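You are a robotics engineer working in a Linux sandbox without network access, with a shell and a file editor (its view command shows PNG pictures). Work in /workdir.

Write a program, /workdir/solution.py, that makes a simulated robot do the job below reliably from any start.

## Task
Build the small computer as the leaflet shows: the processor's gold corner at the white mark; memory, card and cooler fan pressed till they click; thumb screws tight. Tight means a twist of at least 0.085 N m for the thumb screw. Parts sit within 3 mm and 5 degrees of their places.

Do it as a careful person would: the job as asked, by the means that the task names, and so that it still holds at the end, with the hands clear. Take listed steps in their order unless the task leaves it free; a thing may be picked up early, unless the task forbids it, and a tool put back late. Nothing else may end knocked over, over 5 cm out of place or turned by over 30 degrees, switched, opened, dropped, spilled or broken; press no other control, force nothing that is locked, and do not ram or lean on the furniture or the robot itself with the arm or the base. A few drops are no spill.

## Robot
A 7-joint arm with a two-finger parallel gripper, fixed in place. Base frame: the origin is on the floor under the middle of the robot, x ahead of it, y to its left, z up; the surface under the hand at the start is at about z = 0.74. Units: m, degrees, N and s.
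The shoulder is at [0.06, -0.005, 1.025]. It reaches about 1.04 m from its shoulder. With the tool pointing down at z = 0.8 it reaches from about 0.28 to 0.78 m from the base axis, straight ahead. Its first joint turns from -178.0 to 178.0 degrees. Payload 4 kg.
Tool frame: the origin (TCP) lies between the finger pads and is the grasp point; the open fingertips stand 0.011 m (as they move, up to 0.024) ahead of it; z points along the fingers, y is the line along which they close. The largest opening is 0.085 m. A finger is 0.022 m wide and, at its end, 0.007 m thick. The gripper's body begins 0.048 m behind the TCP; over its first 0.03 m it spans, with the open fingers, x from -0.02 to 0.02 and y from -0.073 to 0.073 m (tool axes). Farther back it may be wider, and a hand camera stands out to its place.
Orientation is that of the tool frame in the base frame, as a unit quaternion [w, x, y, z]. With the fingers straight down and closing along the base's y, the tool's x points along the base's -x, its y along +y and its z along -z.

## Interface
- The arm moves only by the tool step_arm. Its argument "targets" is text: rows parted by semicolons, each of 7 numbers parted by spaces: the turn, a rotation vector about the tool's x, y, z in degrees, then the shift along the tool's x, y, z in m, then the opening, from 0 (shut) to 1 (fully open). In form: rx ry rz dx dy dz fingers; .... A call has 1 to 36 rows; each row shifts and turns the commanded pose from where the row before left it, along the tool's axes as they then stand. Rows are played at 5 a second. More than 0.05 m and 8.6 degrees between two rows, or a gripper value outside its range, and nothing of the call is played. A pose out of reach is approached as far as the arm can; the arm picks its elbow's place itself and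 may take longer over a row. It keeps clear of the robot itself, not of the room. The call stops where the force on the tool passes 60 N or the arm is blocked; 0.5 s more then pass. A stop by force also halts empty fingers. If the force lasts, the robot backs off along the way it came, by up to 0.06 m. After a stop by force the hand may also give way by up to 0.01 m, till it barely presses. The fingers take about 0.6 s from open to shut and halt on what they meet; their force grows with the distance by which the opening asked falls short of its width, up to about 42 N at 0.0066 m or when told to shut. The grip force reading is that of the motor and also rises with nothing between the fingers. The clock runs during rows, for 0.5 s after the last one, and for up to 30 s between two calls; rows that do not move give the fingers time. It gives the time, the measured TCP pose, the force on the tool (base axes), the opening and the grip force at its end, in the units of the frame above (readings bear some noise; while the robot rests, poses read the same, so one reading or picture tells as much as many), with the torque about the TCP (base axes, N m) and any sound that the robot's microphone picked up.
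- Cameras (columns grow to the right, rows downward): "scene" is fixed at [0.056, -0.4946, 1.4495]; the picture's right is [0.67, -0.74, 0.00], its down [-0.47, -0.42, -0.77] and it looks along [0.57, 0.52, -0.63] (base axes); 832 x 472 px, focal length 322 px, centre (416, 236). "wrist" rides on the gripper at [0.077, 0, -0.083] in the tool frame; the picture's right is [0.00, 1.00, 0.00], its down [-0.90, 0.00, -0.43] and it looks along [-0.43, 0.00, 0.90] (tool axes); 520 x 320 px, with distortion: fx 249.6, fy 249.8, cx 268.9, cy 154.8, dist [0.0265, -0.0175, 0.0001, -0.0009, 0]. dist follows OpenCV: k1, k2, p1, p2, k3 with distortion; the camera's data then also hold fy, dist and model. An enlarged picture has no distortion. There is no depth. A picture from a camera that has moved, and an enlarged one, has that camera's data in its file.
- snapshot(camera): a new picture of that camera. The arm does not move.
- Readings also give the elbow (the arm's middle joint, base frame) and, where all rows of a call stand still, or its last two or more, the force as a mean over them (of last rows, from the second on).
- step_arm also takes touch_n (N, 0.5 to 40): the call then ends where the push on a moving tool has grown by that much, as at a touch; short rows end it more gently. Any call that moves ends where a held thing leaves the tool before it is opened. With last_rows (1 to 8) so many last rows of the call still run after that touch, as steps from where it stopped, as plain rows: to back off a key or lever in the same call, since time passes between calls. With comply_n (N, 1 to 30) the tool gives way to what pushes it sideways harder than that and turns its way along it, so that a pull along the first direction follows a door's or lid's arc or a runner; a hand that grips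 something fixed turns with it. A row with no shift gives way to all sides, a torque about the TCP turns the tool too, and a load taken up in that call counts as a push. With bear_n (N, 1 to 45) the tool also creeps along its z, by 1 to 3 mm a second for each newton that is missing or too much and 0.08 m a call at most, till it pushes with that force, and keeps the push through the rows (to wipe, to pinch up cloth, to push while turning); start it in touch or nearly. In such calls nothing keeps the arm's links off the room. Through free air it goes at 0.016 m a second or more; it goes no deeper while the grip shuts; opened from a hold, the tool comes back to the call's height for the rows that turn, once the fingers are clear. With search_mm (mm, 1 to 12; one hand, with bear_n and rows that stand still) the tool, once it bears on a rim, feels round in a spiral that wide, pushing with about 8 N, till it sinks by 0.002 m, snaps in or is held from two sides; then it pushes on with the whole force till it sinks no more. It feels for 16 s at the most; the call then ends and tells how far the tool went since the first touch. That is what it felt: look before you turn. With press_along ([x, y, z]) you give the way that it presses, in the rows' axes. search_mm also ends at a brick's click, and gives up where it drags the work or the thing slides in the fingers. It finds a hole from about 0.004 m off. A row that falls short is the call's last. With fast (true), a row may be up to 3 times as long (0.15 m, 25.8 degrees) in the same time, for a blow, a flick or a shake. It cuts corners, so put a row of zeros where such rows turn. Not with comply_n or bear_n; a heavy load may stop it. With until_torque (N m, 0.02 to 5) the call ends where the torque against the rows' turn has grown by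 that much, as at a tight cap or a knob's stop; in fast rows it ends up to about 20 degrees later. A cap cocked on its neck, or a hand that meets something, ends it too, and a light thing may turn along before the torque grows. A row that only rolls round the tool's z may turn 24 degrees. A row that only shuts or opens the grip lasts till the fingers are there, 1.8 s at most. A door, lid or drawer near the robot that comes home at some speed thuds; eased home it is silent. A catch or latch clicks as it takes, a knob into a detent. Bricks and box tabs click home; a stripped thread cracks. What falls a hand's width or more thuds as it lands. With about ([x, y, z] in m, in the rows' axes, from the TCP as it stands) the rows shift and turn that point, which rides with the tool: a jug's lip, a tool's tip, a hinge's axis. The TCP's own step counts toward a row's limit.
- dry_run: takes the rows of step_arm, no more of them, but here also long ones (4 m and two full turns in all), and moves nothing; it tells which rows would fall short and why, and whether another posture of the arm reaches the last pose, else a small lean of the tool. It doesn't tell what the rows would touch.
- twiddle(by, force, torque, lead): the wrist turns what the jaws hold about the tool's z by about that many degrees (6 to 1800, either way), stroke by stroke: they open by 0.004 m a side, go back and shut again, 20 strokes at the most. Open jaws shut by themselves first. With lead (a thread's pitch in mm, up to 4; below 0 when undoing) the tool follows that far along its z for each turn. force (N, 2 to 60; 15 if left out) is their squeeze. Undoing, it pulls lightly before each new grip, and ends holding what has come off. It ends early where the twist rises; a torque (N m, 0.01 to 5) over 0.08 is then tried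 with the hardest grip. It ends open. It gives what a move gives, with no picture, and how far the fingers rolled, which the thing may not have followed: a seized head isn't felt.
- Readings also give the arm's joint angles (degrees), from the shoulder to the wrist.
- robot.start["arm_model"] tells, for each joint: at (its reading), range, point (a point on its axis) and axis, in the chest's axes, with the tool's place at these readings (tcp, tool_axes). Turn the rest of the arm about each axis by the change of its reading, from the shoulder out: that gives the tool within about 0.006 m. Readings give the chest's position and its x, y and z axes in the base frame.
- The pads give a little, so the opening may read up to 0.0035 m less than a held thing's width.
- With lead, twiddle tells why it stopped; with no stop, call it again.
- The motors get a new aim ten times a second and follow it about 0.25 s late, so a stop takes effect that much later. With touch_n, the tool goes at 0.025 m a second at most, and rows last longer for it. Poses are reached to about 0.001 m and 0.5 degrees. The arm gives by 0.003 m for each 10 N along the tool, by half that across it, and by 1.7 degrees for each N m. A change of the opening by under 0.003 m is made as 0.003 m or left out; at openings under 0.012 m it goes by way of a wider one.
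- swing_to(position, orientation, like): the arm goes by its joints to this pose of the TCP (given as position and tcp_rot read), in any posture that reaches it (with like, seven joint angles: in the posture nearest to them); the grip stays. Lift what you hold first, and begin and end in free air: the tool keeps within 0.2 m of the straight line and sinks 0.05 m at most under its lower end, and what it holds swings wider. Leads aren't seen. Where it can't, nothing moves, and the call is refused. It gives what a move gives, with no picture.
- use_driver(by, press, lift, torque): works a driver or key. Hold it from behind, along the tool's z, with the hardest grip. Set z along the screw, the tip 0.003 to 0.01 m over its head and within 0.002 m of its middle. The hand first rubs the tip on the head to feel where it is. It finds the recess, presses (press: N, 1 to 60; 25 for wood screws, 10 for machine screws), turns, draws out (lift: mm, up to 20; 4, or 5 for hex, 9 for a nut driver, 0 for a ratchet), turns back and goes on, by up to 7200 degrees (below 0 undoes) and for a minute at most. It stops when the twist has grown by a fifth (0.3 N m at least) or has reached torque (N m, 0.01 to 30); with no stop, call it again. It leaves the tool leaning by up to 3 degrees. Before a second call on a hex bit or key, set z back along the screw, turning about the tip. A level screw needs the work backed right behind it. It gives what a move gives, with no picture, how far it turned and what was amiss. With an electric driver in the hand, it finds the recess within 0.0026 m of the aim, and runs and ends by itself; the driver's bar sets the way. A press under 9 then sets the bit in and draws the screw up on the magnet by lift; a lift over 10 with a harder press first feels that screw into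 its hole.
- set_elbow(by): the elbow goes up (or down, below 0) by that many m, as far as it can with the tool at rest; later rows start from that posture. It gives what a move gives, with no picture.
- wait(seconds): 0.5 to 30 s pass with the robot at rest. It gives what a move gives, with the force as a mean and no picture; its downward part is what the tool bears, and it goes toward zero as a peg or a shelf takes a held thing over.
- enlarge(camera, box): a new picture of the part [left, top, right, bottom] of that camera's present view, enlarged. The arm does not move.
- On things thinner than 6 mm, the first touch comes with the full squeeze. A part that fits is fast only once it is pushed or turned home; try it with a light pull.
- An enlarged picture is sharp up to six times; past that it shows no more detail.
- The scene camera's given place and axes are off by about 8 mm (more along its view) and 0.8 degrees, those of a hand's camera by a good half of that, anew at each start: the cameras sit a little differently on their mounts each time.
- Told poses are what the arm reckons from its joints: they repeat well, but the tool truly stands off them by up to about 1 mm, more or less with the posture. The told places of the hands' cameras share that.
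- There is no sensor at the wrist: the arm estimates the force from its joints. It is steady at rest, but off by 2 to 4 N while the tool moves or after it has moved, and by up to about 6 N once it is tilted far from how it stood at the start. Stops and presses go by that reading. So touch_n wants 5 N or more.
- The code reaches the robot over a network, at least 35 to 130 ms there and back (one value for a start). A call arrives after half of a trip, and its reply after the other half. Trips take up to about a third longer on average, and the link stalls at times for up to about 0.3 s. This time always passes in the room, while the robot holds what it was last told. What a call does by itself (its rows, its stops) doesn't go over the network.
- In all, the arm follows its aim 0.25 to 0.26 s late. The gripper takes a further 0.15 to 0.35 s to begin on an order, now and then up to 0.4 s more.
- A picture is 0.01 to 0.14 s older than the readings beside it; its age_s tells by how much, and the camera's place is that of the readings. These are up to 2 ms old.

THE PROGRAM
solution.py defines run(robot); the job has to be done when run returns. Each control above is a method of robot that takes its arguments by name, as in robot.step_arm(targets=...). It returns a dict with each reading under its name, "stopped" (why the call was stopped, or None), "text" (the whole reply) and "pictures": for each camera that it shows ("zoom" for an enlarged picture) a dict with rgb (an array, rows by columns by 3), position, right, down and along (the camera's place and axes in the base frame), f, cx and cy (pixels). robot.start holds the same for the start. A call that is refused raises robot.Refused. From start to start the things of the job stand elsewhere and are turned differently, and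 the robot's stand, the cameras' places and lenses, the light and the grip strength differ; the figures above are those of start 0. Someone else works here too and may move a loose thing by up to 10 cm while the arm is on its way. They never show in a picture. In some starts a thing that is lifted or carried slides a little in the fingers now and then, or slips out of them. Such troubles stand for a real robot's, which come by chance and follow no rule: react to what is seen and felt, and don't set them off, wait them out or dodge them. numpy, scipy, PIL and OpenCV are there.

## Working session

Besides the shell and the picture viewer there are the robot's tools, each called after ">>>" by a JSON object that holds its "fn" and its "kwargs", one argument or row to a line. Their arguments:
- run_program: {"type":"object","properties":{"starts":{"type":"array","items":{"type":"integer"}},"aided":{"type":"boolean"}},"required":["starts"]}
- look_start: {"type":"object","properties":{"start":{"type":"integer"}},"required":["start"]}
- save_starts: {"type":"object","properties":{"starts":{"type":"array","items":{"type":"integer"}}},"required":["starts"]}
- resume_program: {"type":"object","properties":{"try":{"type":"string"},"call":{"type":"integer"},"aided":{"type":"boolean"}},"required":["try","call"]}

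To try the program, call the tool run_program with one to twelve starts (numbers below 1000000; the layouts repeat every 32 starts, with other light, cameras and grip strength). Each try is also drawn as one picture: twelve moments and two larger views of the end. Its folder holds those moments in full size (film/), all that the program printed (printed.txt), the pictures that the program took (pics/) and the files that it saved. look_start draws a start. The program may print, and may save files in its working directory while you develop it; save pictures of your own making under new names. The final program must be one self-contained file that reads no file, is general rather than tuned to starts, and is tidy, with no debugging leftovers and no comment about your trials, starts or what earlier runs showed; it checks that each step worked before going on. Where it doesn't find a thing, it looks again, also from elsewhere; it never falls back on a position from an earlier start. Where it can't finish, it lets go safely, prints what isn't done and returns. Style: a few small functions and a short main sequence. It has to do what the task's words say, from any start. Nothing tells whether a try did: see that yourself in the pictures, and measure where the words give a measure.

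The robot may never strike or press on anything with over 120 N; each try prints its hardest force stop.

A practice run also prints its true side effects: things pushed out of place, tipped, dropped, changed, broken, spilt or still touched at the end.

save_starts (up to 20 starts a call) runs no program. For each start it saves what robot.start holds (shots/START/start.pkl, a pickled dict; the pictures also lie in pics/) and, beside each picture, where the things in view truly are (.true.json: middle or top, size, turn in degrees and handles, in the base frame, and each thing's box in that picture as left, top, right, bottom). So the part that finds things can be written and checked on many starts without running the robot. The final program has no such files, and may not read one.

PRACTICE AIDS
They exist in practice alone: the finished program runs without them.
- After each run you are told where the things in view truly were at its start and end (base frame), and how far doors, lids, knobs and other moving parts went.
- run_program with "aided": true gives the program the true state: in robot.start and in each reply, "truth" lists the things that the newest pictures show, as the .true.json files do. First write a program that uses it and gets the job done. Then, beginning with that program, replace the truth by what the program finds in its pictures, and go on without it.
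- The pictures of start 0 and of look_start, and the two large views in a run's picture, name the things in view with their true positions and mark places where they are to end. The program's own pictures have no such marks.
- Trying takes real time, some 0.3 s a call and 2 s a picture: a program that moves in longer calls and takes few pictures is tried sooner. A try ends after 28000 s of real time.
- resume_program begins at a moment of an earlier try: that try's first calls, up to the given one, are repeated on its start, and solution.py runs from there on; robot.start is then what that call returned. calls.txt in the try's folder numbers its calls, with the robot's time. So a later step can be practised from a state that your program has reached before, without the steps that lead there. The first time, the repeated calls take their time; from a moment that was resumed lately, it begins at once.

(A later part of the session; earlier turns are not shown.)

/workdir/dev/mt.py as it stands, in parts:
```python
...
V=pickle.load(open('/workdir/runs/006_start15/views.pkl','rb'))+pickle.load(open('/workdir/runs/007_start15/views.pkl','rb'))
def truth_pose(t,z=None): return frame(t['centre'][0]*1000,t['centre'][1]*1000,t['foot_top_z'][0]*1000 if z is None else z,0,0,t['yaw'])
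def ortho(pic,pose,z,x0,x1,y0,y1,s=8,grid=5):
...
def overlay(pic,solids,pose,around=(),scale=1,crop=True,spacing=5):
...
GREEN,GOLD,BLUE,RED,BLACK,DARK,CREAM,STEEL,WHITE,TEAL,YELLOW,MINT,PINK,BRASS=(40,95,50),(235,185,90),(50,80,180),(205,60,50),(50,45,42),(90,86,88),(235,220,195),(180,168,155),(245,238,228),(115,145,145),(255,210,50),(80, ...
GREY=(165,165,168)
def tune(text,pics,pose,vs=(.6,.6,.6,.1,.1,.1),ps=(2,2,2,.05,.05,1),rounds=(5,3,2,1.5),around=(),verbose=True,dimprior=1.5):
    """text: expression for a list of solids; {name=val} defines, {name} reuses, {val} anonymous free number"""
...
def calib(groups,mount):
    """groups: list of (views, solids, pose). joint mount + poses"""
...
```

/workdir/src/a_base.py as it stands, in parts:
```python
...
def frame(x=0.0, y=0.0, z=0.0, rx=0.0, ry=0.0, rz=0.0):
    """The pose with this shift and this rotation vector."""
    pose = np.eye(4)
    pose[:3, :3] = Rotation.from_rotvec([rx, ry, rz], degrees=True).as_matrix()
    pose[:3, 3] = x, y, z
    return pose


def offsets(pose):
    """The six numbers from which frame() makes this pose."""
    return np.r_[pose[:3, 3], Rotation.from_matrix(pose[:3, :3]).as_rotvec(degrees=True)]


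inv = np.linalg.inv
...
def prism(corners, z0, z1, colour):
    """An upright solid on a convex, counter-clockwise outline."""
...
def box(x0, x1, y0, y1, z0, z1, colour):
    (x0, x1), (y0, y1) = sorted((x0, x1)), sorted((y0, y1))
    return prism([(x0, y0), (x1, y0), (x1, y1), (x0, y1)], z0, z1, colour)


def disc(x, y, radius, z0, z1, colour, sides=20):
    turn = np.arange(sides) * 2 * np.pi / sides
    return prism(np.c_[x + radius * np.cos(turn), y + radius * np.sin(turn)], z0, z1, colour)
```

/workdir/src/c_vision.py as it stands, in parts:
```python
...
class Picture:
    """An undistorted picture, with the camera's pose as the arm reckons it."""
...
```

View /workdir/tmp/m.png

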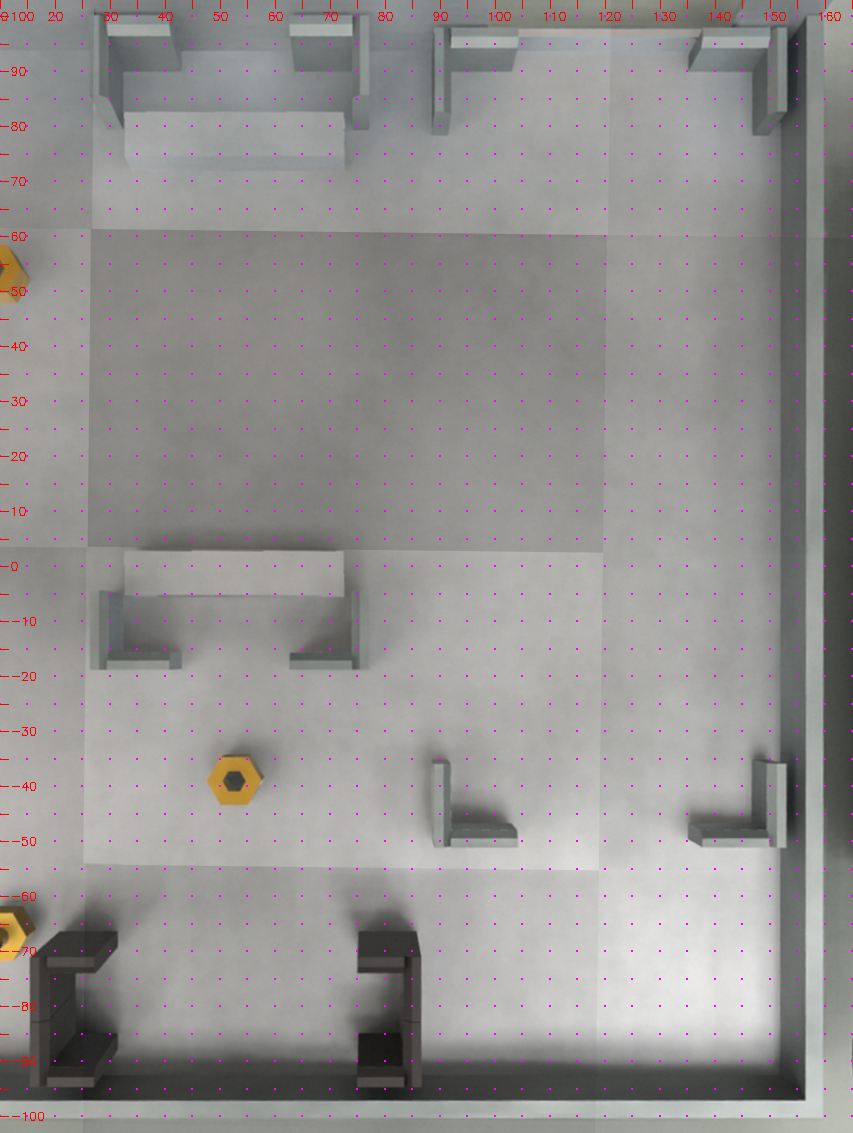

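```bash
cd /workdir && cat > dev/m5.py <<'E'
exec(open('/workdir/dev/mt.py').read())
np.set_printoptions(suppress=True)
B,mount=pickle.load(open('/workdir/tmp/board.pkl','rb'))
def guides(x,y,a,b,t,la,lb,z0,z1,c):
    return [s for i in(-1,1) for j in (-1,1) for s in (box(x+i*a,x+i*(a+t),y+j*(b+t),y+j*(b-lb),z0,z1,c),box(x+i*a,x+i*(a-la),y+j*b,y+j*(b+t),z0,z1,c))]
T='''[box(-{W=158},{W},-{D=99},{D},0,{fz=3},GREY),box(-{W},{W},{96},{D},0,{70},GREY),box(-{W},{W},-{D},{-96},0,{wz=23},GREY),box(-{W},{-155},-{D},{D},0,{wz},GREY),box({155},{W},-{D},{D},0,{wz},GREY)]
+[disc(x,y,{5.2},0,{sz=15},BRASS,6) for x,y in (({x1=8},{y1=54}),({x2=-146},{y2=-67}),({x3=52},{y3=-39}),({x4=9},{y4=-68}),({x5=-146},{y5=87}))]
+[disc(x,y,{2.1},0,{sz}+.02,BLACK,6) for x,y in (({x1},{y1}),({x2},{y2}),({x3},{y3}))]+[disc(x,y,{2},0,{19},BRASS,10) for x,y in (({x4},{y4}),({x5},{y5}))]+[disc({-69},{10},{6},0,{14},BLACK)]
+guides({52},{39},{21.8},{54.8},{3},{12},{12},0,{19},GREY)+guides({120},{22},{28.8},{70.8},{3},{12},{12},0,{14},GREY)+guides({52},{-80},{30.8},{8.3},{3},{8},{8.3},0,{25},BLACK)
+[box({32},{72},y,y+{8},0,{13},GREY) for y in ({-5},{75})]'''
pose=truth_pose(V[55]['thing'])
P=[Picture(v,mount) for v in V[55:63]]
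S,Q=tune(T,P,pose,vs=(.4,.4,.4,.1,.1,.1),rounds=(10,8,6,5,3,2,1.5),dimprior=2.5)
mount,_=calib([(V[:5],B,truth_pose(V[0]['thing'],755.6)),(V[55:63],S,pose)],mount)
pickle.dump((S,mount),open('/workdir/tmp/case.pkl','wb'))
M([overlay(P[i],S,Q[i],spacing=7) for i in (2,3)],w=1000,h=820,c=2)
E
time python3 dev/m5.py
```

```text
[box(-157.89,157.89,-99.49,99.49,0,-0.30,GREY),box(-157.89,157.89,96.56,99.49,0,61.74,GREY),box(-157.89,157.89,-99.49,-96.03,0,15.92,GREY),box(-157.89,-155.84,-99.49,99.49,0,15.92,GREY),box(154.78,157.89,-99.49,99.49,0,15.92,GREY)]
+[disc(x,y,5.01,0,7.97,BRASS,6) for x,y in ((8.67,53.67),(-145.35,-67.52),(52.73,-39.99),(9.67,-68.53),(-145.44,86.67))]
+[disc(x,y,2.09,0,7.97+.02,BLACK,6) for x,y in ((8.67,53.67),(-145.35,-67.52),(52.73,-39.99))]+[disc(x,y,1.94,0,12.60,BRASS,10) for x,y in ((9.67,-68.53),(-145.44,86.67))]+[disc(-68.42,9.59,5.98,0,7.97,BLACK)]
+guides(52.72,38.16,21.57,54.65,3.09,10.97,10.97,0,15.53,GREY)+guides(120.77,22.12,28.54,70.66,3.11,11.93,11.95,0,10.87,GREY)+guides(52.74,-80.03,30.63,8.11,3.00,8.00,9.30?,0,23.76,BLACK)
+[box(32.67,72.76,y,y+8.07,0,7.93,GREY) for y in (-5.95,74.18)]
match [0.59 0.68 0.69 0.71 0.72 0.67 0.67 0.66] pose [-0.45  0.61  7.63  0.13 -0.01  0.01]
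[[-0.1, 0.31, -0.05, 0.02], [0.19, 0.28, -0.03, -0.01], [0.05, -0.22, -0.23, 0.01], [0.1, -0.13, 0.15, -0.02], [0.18, -0.41, 0.41, 0.0], [-0.34, 0.04, -0.36, -0.03], [-0.13, -0.04, 0.44, 0.02], [0.02, 0.15, -0.03, 0.01]]
mount [ 0.76  2.78 -1.65  0.21  0.04  0.42] rms 0.74 [array([177.16, 602.34, 756.28,   0.12,  -0.01, -33.2 ]), array([398.07, 407.68, 748.17,   0.2 ,  -0.11, -44.96])]
real	0m39.253s
user	0m47.652s
sys	0m1.646s
```

View /workdir/tmp/m.png

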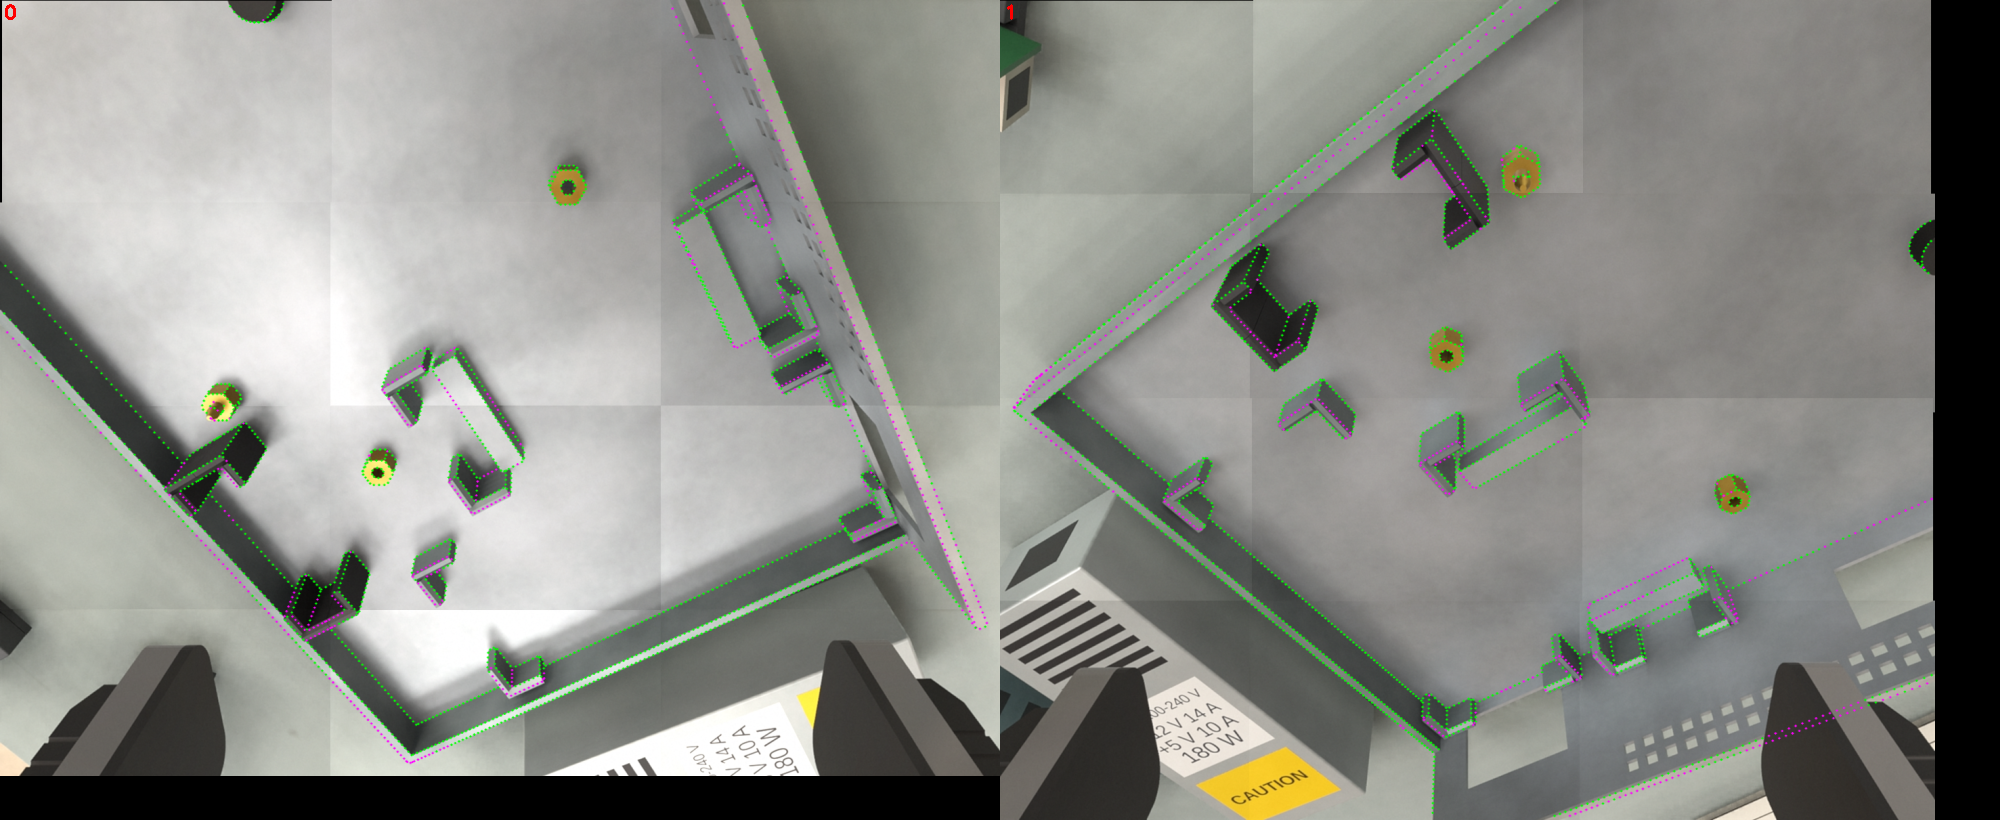

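```bash
cd /workdir && cat > dev/m6.py <<'E'
exec(open('/workdir/dev/mt.py').read())
np.set_printoptions(suppress=True)
_,mount=pickle.load(open('/workdir/tmp/case.pkl','rb'))
def guides(x,y,a,b,t,la,lb,z0,z1,c):
    return [s for i in(-1,1) for j in (-1,1) for s in (box(x+i*a,x+i*(a+t),y+j*(b+t),y+j*(b-lb),z0,z1,c),box(x+i*a,x+i*(a-la),y+j*b,y+j*(b+t),z0,z1,c))]
T='''[box(-{W=158},{W},-{D=99},{D},{bz=-3},0,GREY),box(-{W},{W},{ri=96},{D},0,{63},GREY),box(-{W},{W},-{D},-{ri},0,{wz=16},GREY),box(-{W},-{Wi=155},-{D},{D},0,{wz},GREY),box({Wi},{W},-{D},{D},0,{wz},GREY)]
+[disc(x,y,5,0,8,BRASS,6) for x,y in ((8,53.5),(-146,-67.5),(52,-40),(9,-68.5),(-146,86.5))]
+[disc(x,y,2.1,0,8.02,BLACK,6) for x,y in ((8,53.5),(-146,-67.5),(52,-40))]+[disc(x,y,2,0,{12.5},BRASS,10) for x,y in ((9,-68.5),(-146,86.5))]+[disc(-69,9.5,6,0,8,BLACK)]
+guides(52,38,21.6,54.6,3,11,11,0,{15.5},GREY)+guides(120,22,28.6,70.6,3,12,12,0,{11},GREY)+guides(52,-80,30.6,8.1,3,8,8.1,0,{24},BLACK)
+[box(32,72,y,y+8,0,8,GREY) for y in (-6,74)]'''
pose=frame(398.6,407.2,748,rz=-45)
P=[Picture(v,mount) for v in V[55:63]]
S,Q=tune(T,P,pose,vs=(.4,.4,.4,.1,.1,.1),rounds=(8,5,3,2,1.5),dimprior=2.5)
ims=[overlay(P[i],S,Q[i],spacing=7) for i in (4,7)]
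def part(i,T,z=None,dx=(0,0,0),show=(0,3),**k):
    pose=truth_pose(V[i]['thing'],z)@frame(*dx); P=[Picture(v,mount) for v in V[i:i+5]]
    print('==',V[i]['name']); S,Q=tune(T,P,pose,vs=(.4,.4,.4,.1,.1,.1),rounds=(8,5,3,2,1.5),**k)
    for j in show: ims.append(overlay(P[j],S,Q[j],spacing=7))
part(5,'[box(-{w=25},{w},-{w},{w},0,15,BLACK),disc(0,0,{9.2},0,{15.1},MINT)]',show=(0,))
part(10,'[box(-{w=27},{w},-{w},{w},0,{b=5},STEEL),box(-{e=41},{e},-{ew=7},{ew},0,{ez=3},STEEL)]+[box(-{w},{w},{p=6.5}*k-{t=1},{p}*k+{t},0,{28},STEEL) for k in range(-4,5)]+[disc(s*34,0,{2.7},0,{ez}+.02,DARK) for s in(-1,1)]+[disc(s*{20},s*{20},{1.8},20,{32},CREAM,10) for s in (-1,1)]',show=(0,3))
part(15,'[box(-{w=18.75},{w},-{w},{w},0,{1.2},GREEN),box(-{l=15},{l},-{m=15.3},{m},0,{h=3.6},STEEL),box(-{v=16.8},{v},-{u=9},{u},0,{2},STEEL),prism([({a=-14},{b=-14.2}),({-3},{b}),({a},{-3})],0,{h}+.02,YELLOW),box({-25},{25},{-25},{25},-14,{-10},DARK)]',show=(0,3))
part(35,'[box(-{w=28},{w},-{l=70},{l},0,42,GREY),box(-{a=22},{a},{-63},{-30},0,42.02,YELLOW),box(-{a},{a},{-24},{16},0,42.02,WHITE)]+[box(-{b=20},{b},{y=26}+{p=6}*k,{y}+{p}*k+{3},0,42.02,BLACK) for k in range(7)]',show=(1,))
part(40,'[box(-{w=30},{w},-{l=7.5},{l},0,{60},WHITE)]',show=(4,))
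M(ims,w=640,h=470,c=3)
E
time python3 dev/m6.py
```

```text
[box(-157.13,157.13,-99.03,99.03,-2.64,0,GREY),box(-157.13,157.13,95.96,99.03,0,61.76,GREY),box(-157.13,157.13,-99.03,-95.96,0,15.96,GREY),box(-157.13,-154.00,-99.03,99.03,0,15.96,GREY),box(154.00,157.13,-99.03,99.03,0,15.96,GREY)]
+[disc(x,y,5,0,8,BRASS,6) for x,y in ((8,53.5),(-146,-67.5),(52,-40),(9,-68.5),(-146,86.5))]
+[disc(x,y,2.1,0,8.02,BLACK,6) for x,y in ((8,53.5),(-146,-67.5),(52,-40))]+[disc(x,y,2,0,12.65,BRASS,10) for x,y in ((9,-68.5),(-146,86.5))]+[disc(-69,9.5,6,0,8,BLACK)]
+guides(52,38,21.6,54.6,3,11,11,0,15.52,GREY)+guides(120,22,28.6,70.6,3,12,12,0,10.49,GREY)+guides(52,-80,30.6,8.1,3,8,8.1,0,23.85,BLACK)
+[box(32,72,y,y+8,0,8,GREY) for y in (-6,74)]
match [0.44 0.68 0.74 0.72 0.53 0.72 0.66 0.61] pose [-0.26 -0.09  0.62  0.07  0.06  0.04]
[[-0.18, 0.44, 0.44, -0.11], [0.5, 0.25, -0.32, -0.03], [0.17, 0.17, -0.44, -0.02], [0.15, -0.22, -0.08, 0.03], [-1.16, -0.76, 0.94, 0.0], [0.18, 0.22, -0.64, 0.04], [0.17, -0.09, 0.14, 0.03], [0.16, -0.02, -0.02, 0.05]]
== cooler fan
[box(-24.98,24.98,-24.98,24.98,0,15,BLACK),disc(0,0,9.18,0,15.31,MINT)]
match [0.79 0.87 0.98 0.85 0.78] pose [-0.44 -0.11 -0.35  0.08  0.01 -0.3 ]
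[[-0.43, 0.04, -0.08, 0.02], [0.07, -0.22, -0.04, 0.0], [-0.02, 0.04, 0.4, -0.03], [0.19, -0.1, -0.33, 0.02], [0.19, 0.23, 0.07, -0.01]]
== small heatsink
[box(-27.01,27.01,-27.01,27.01,0,4.00,STEEL),box(-40.72,40.72,-6.84,6.84,0,2.74,STEEL)]+[box(-27.01,27.01,6.49*k-1.06,6.49*k+1.06,0,28.01,STEEL) for k in range(-4,5)]+[disc(s*34,0,2.80,0,2.74+.02,DARK) for s in(-1,1)]+[disc(s*19.99,s*19.97,1.93,20,31.55,CREAM,10) for s in (-1,1)]
match [0.91 0.88 0.93 0.9  0.81] pose [ 0.87 -0.23  0.14 -0.02 -0.01 -0.37]
[[0.36, -0.06, 0.23, 0.03], [0.11, 0.07, -0.35, 0.01], [0.21, 0.31, 0.13, -0.0], [-0.35, 0.06, -0.04, -0.05], [-0.34, -0.38, 0.03, 0.02]]
== new processor
[box(-18.88,18.88,-18.88,18.88,0,0.74,GREEN),box(-14.89,14.89,-15.39,15.39,0,4.07,STEEL),box(-16.78,16.78,-9.11,9.11,0,1.48,STEEL),prism([(-14.14,-14.54),(-2.87,-14.54),(-14.14,-3.25)],0,4.07+.02,YELLOW),box(-25.06,25.07,-25.09,25.02,-14,-10.82,DARK)]
match [0.78 0.76 0.79 0.75 0.84] pose [-0.01  1.22 -0.26  0.04 -0.02  0.19]
[[0.09, 0.4, -0.0, -0.0], [-0.32, -0.01, -0.12, 0.01], [-0.07, 0.29, 0.21, -0.04], [-0.06, -0.58, -0.25, 0.02], [0.36, -0.09, 0.16, 0.01]]
== slim power unit
[box(-27.78,27.78,-69.78,69.78,0,42,GREY),box(-22.04,22.04,-62.19,-30.11,0,42.02,YELLOW),box(-22.04,22.04,-24.16,16.06,0,42.02,WHITE)]+[box(-19.97,19.97,26.11+6.02*k,26.11+6.02*k+2.93,0,42.02,BLACK) for k in range(7)]
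match [0.9  0.9  0.94 0.8  0.85] pose [-0.37 -0.82 -0.16 -0.08  0.02  0.4 ]
[[0.02, -0.18, 0.44, 0.04], [0.15, -0.15, 0.16, -0.03], [0.04, -0.16, -0.1, -0.01], [-0.05, 0.14, -0.33, 0.01], [-0.17, 0.35, -0.16, -0.01]]
== white case fan
[box(-29.96,29.96,-7.49,7.49,0,59.86,WHITE)]
match [0.86 0.83 0.82 0.8  0.93] pose [-0.5   0.08  0.13  0.04  0.07  0.43]
[[-0.13, 0.01, -0.0, 0.05], [-0.02, -0.1, -0.4, -0.05], [-0.15, 0.13, 0.75, -0.01], [0.15, 0.12, -0.38, 0.0], [0.15, -0.16, 0.04, 0.01]]
real	0m15.689s
user	0m22.256s
sys	0m0.508s
```

View /workdir/tmp/m.png

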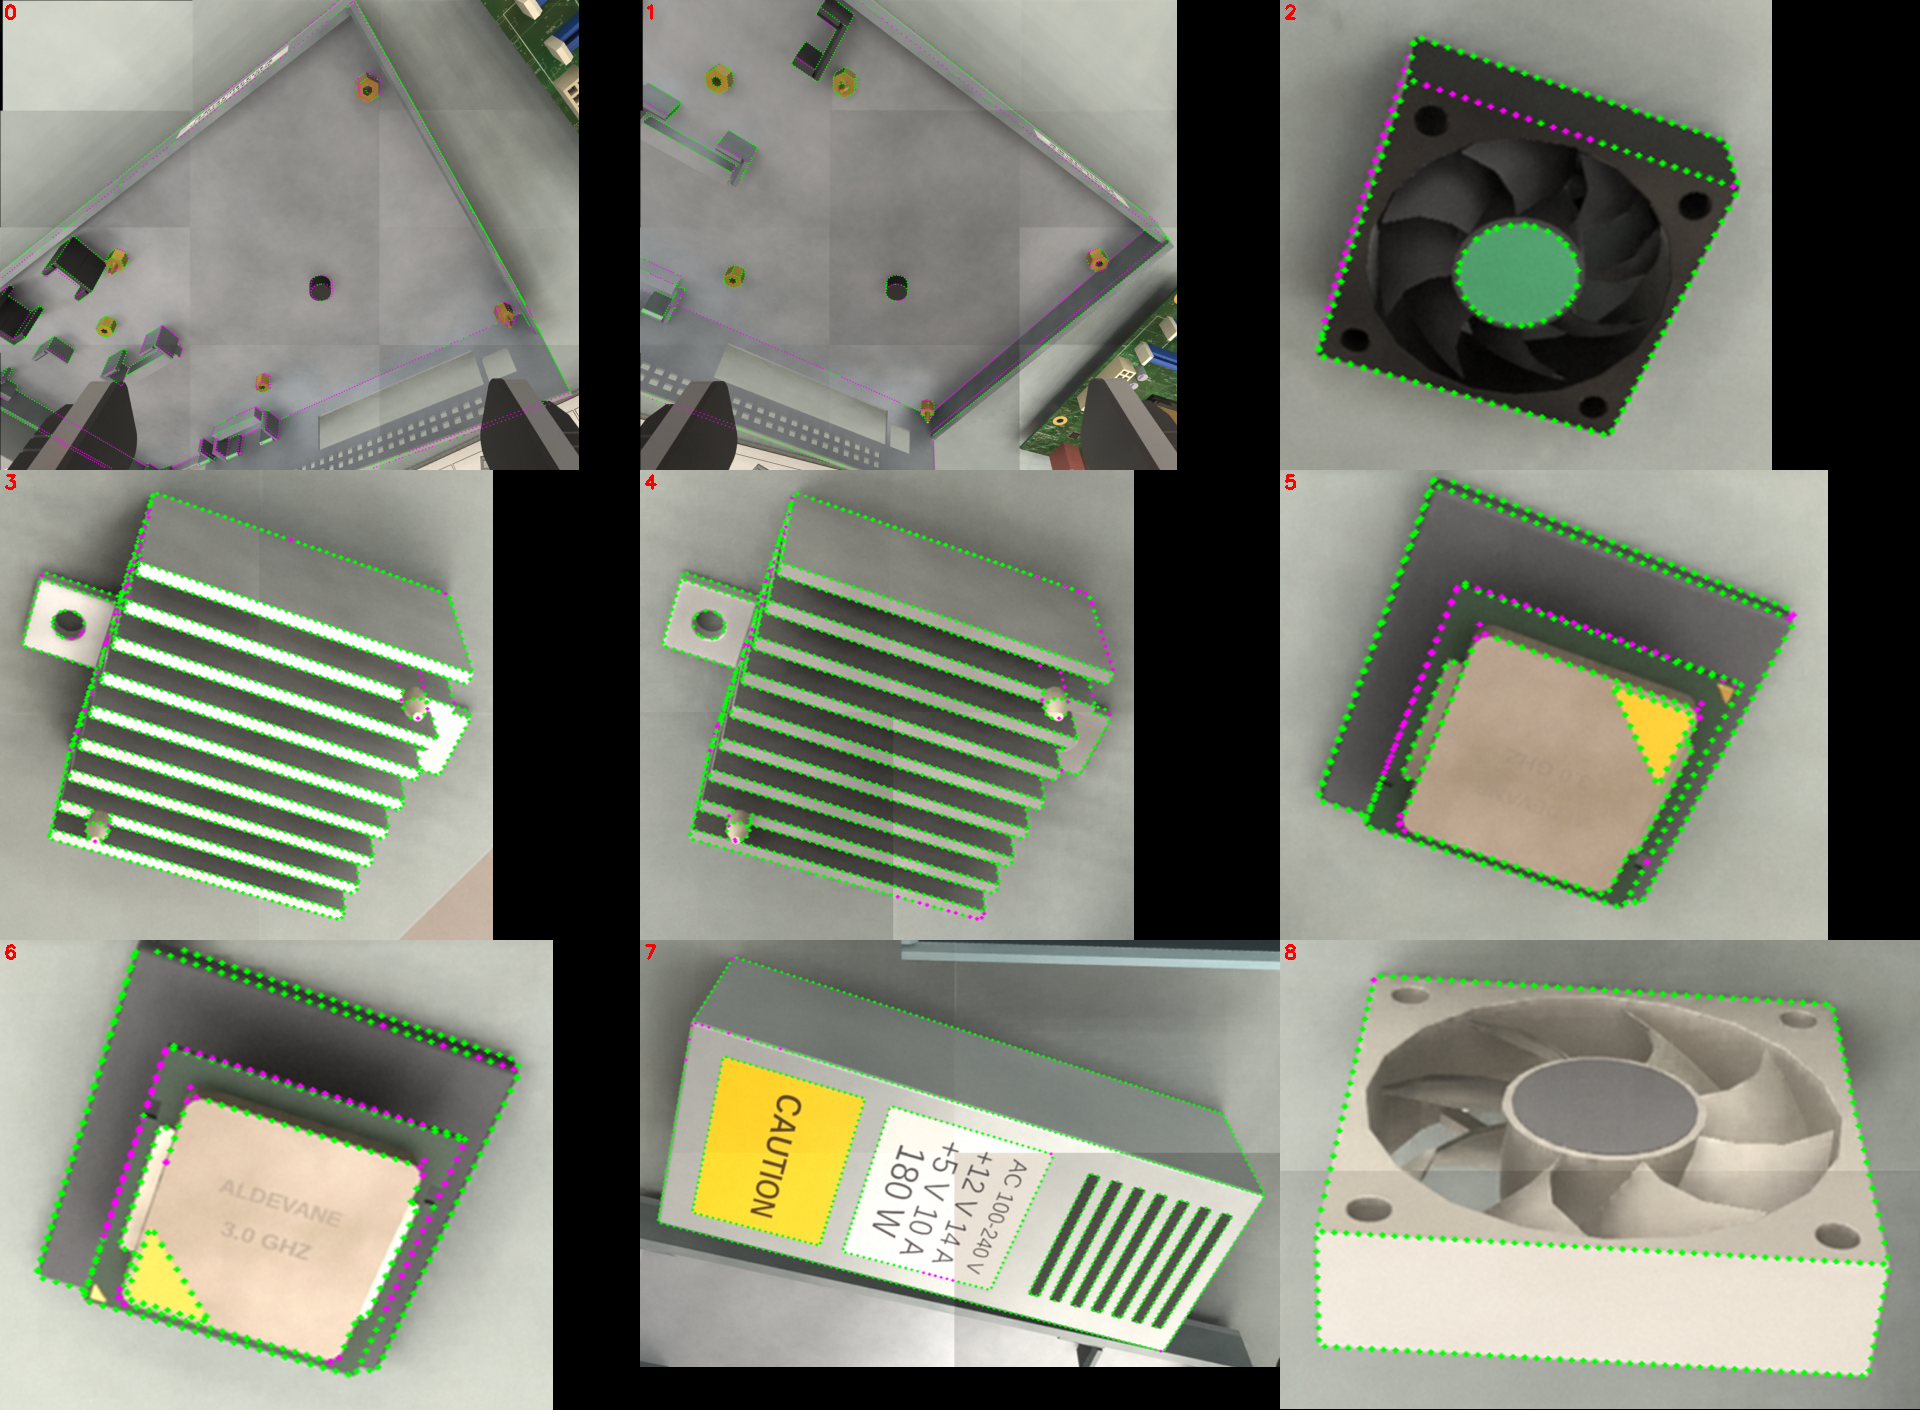

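```bash
cd /workdir
cat > dev/m7.py <<'E'
exec(open('/workdir/dev/mt.py').read())
np.set_printoptions(suppress=True)
mount=frame(.76,2.78,-1.65,.21,.04,.42); ims=[]
def part(i,T,z=None,dx=(0,0,0),show=(0,3),**k):
    pose=truth_pose(V[i]['thing'],z)@frame(*dx); P=[Picture(v,mount) for v in V[i:i+5]]
    print('==',V[i]['name']); S,Q=tune(T,P,pose,vs=(.4,.4,.4,.1,.1,.1),rounds=(10,8,5,3,2,1.5),**k)
    print(offsets(inv(truth_pose(V[i]['thing'],740))@Q[2]).round(2))
    for j in show: ims.append(overlay(P[j],S,Q[j],spacing=7))
part(25,'[box(-{t=.8},{t},-{l=44},{l},{z0=8},48,GREEN),box({t},{12.5},{25},{44},{12},{26},STEEL),box({t},{4.8},{-38},{-16},{11},{29},BLACK),box({t},{3},{2},{16},{13},{24},BLACK),box(0,{t}+.02,{-25},{19},{35},{43},WHITE)]',z=744.5,dx=(-6,0,0,0,-2,0),show=(1,4),ps=(2,2,2,.5,2,1))
part(25,'[box(-14,14,-30,30,0,{12},DARK)]',z=740,dx=(-7,4,0),show=(2,))
part(30,'[s for y in (0,{32}) for s in (box(-{l=66.7},{l},y-{t=.65},y+{t},0,{30},GREEN),box(-{m=62.5},{m},y-{u=2.5},y+{u},{7.5},31,BLUE),box({-56},{-10},y-{u}-.02,y,{11},{25},WHITE))]+[box(-55,55,{-14},{46},{-5},{8},DARK)]',show=(0,),ps=(2,2,2,.5,.1,1))
part(45,'[s for x in (0,{34}) for s in (box(x-{t=4.75},x+{t},-{l=50},{l},0,70,BLACK),box(x,x+{t}+.02,-{k=49},{k},{1},{69},STEEL),box(x-{g=1.5},x+{g},-{l}-.1,0,{15},{45},GOLD))]+[box({-14},{48},-40,40,{-5},{18},DARK)]',show=(0,1),ps=(2,2,2,.1,.5,1))
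part(50,'[box(s*{i=18},s*{w=21},-{l=54},{l},0,{h=46},TEAL) for s in (-1,1)]+[box(-{w},{w},s*{j=51},s*{l},0,{h},TEAL) for s in (-1,1)]+[box(s*{4},s*{6.5},-{l},{l},0,{h},TEAL) for s in (-1,1)]+[box(-{w},{w},-{l},{l},0,3,BLACK),box(-{tw=9},{tw},{-87},-50,0,{tz=2},TEAL),disc(0,{-78},{2.6},0,{tz}+.02,GREY)]+[box(-{w}-.02,-{w}+.1,{y=-40}+{p=12}*k,{y}+{p}*k+{sw=5},{a=12},{b=36},BLACK) for k in range(7)]+[box({w}-.1,{w}+.02,{y}+{p}*k,{y}+{p}*k+{sw},{a},{b},BLACK) for k in range(7)]',dx=(0,16.5,0),show=(1,3))
part(20,'[s for x in (0,{42}) for s in (disc(x,0,{7},{16},30,RED),disc(x,0,{4},8,17,RED))]+[box({-18},{102},{-18},{18},-8,{8},DARK)]',show=(3,))
M(ims,w=640,h=430,c=3)
E
time python3 dev/m7.py
```

```text
== network card
[box(-0.71,0.71,-43.97,43.97,5.85,48,GREEN),box(0.71,13.07,23.94,44.01,10.63,25.48,STEEL),box(0.71,4.95,-38.06,-15.92,10.43,28.12,BLACK),box(0.71,2.91,1.97,16.09,12.43,22.30,BLACK),box(0,0.71+.02,-26.14,18.05,33.95,41.98,WHITE)]
match [0.63 0.71 0.67 0.62 0.85] pose [-0.58  0.44  1.52  0.14  3.86  0.23]
[[-0.09, 0.35, 0.1, -0.05], [0.41, 0.13, 0.79, -0.1], [-0.02, 0.09, 0.07, 0.08], [-0.27, -0.31, -0.16, 0.03], [-0.1, -0.26, -0.66, 0.04]]
[-6.65  0.53  6.07  0.14  1.72  0.31]
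== network card
[box(-14,14,-30,30,0,12.07,DARK)]
match [0.62 0.54 0.81 0.72 0.61] pose [ 0.14  2.41  0.    0.03 -0.03  0.26]
[[0.19, 0.26, -0.16, 0.04], [0.08, 0.2, 0.2, -0.03], [-0.26, 0.01, 0.24, 0.05], [-0.28, -0.32, -0.2, 0.01], [0.28, -0.16, -0.08, -0.06]]
[-7.12  6.42  0.25  0.04 -0.03  0.31]
== blue memory module
[s for y in (0,32.07) for s in (box(-66.56,66.56,y-0.68,y+0.68,0,29.98,GREEN),box(-62.12,62.12,y-2.47,y+2.47,9.06,31,BLUE),box(-56.18,-9.86,y-2.47-.02,y,12.85,27.29,WHITE))]+[box(-55,55,-14.08,46.00,-4.73,7.83,DARK)]
match [0.94 0.71 0.87 0.91 0.89] pose [ 0.02  0.39 -0.16  0.17 -0.01 -0.17]
[[0.11, 0.3, 0.26, -0.05], [-0.06, 0.03, -0.03, 0.01], [-0.14, 0.16, 0.2, -0.02], [-0.03, -0.12, -0.37, 0.01], [0.11, -0.37, -0.06, 0.06]]
[-0.11  0.54  5.03  0.1   0.   -0.19]
== small hard drive
[s for x in (0,33.89) for s in (box(x-4.69,x+4.69,-49.74,49.74,0,70,BLACK),box(x,x+4.69+.02,-48.18,48.18,2.01,69.29,STEEL),box(x-3.49,x+3.49,-49.74-.1,0,14.82?,49.30,GOLD))]+[box(-14.19,47.98,-40,40,-4.40,18.08,DARK)]
match [0.79 0.74 0.79 0.77 0.9 ] pose [ 0.04  0.72 -0.46  0.15 -0.09  0.03]
[[0.05, 0.33, 0.09, 0.03], [-0.23, 0.11, 0.12, -0.04], [0.08, 0.2, 0.36, -0.04], [0.09, -0.42, -0.44, 0.06], [0.02, -0.22, -0.1, -0.0]]
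[ 0.12  0.92  4.9   0.11 -0.15 -0.01]
== twin drive cage
[box(s*17.81,s*21.05,-54.05,54.05,0,46.01,TEAL) for s in (-1,1)]+[box(-21.05,21.05,s*50.49,s*54.05,0,46.01,TEAL) for s in (-1,1)]+[box(s*3.91,s*5.66,-54.05,54.05,0,46.01,TEAL) for s in (-1,1)]+[box(-21.05,21.05,-54.05,54.05,0,3,BLACK),box(-8.86,8.86,-86.93,-50,0,1.80,TEAL),disc(0,-78.02,2.81,0,1.80+.02,GREY)]+[box(-21.05-.02,-21.05+.1,-42.01+12.01*k,-42.01+12.01*k+5.03,13.92,36.00,BLACK) for k in range(7)]+[box(21.05-.1,21.05+.02,-42.01+12.01*k,-42.01+12.01*k+5.03,13.92,36.00,BLACK) for k in range(7)]
match [0.65 0.78 0.91 0.63 0.74] pose [-0.13 -0.74 -0.11 -0.06  0.04 -0.27]
[[-0.17, -0.2, 0.29, 0.02], [-0.05, -0.15, -0.02, 0.05], [0.01, -0.05, -0.26, -0.03], [-0.0, 0.14, -0.46, -0.02], [0.22, 0.26, 0.45, -0.02]]
[-0.12 15.71 -0.37 -0.17  0.22 -0.3 ]
== thumb screw
[s for x in (0,42.04) for s in (disc(x,0,6.95,18.29,30,RED),disc(x,0,4.44,8,17,RED))]+[box(-17.89,102.00?,-17.93,17.86,-8,7.97,DARK)]
match [0.91 0.88 0.8  0.92 0.93] pose [-0.19  0.97  0.02  0.1  -0.02 -0.46]
[[0.24, -0.03, 0.17, -0.01], [-0.06, 0.36, -0.39, 0.02], [0.18, 0.28, 0.17, -0.05], [-0.13, -0.11, -0.23, 0.01], [-0.24, -0.5, 0.3, 0.04]]
[-0.01  1.25  8.19  0.14 -0.13 -0.51]
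real	0m12.806s
user	0m19.462s
sys	0m0.570s
```

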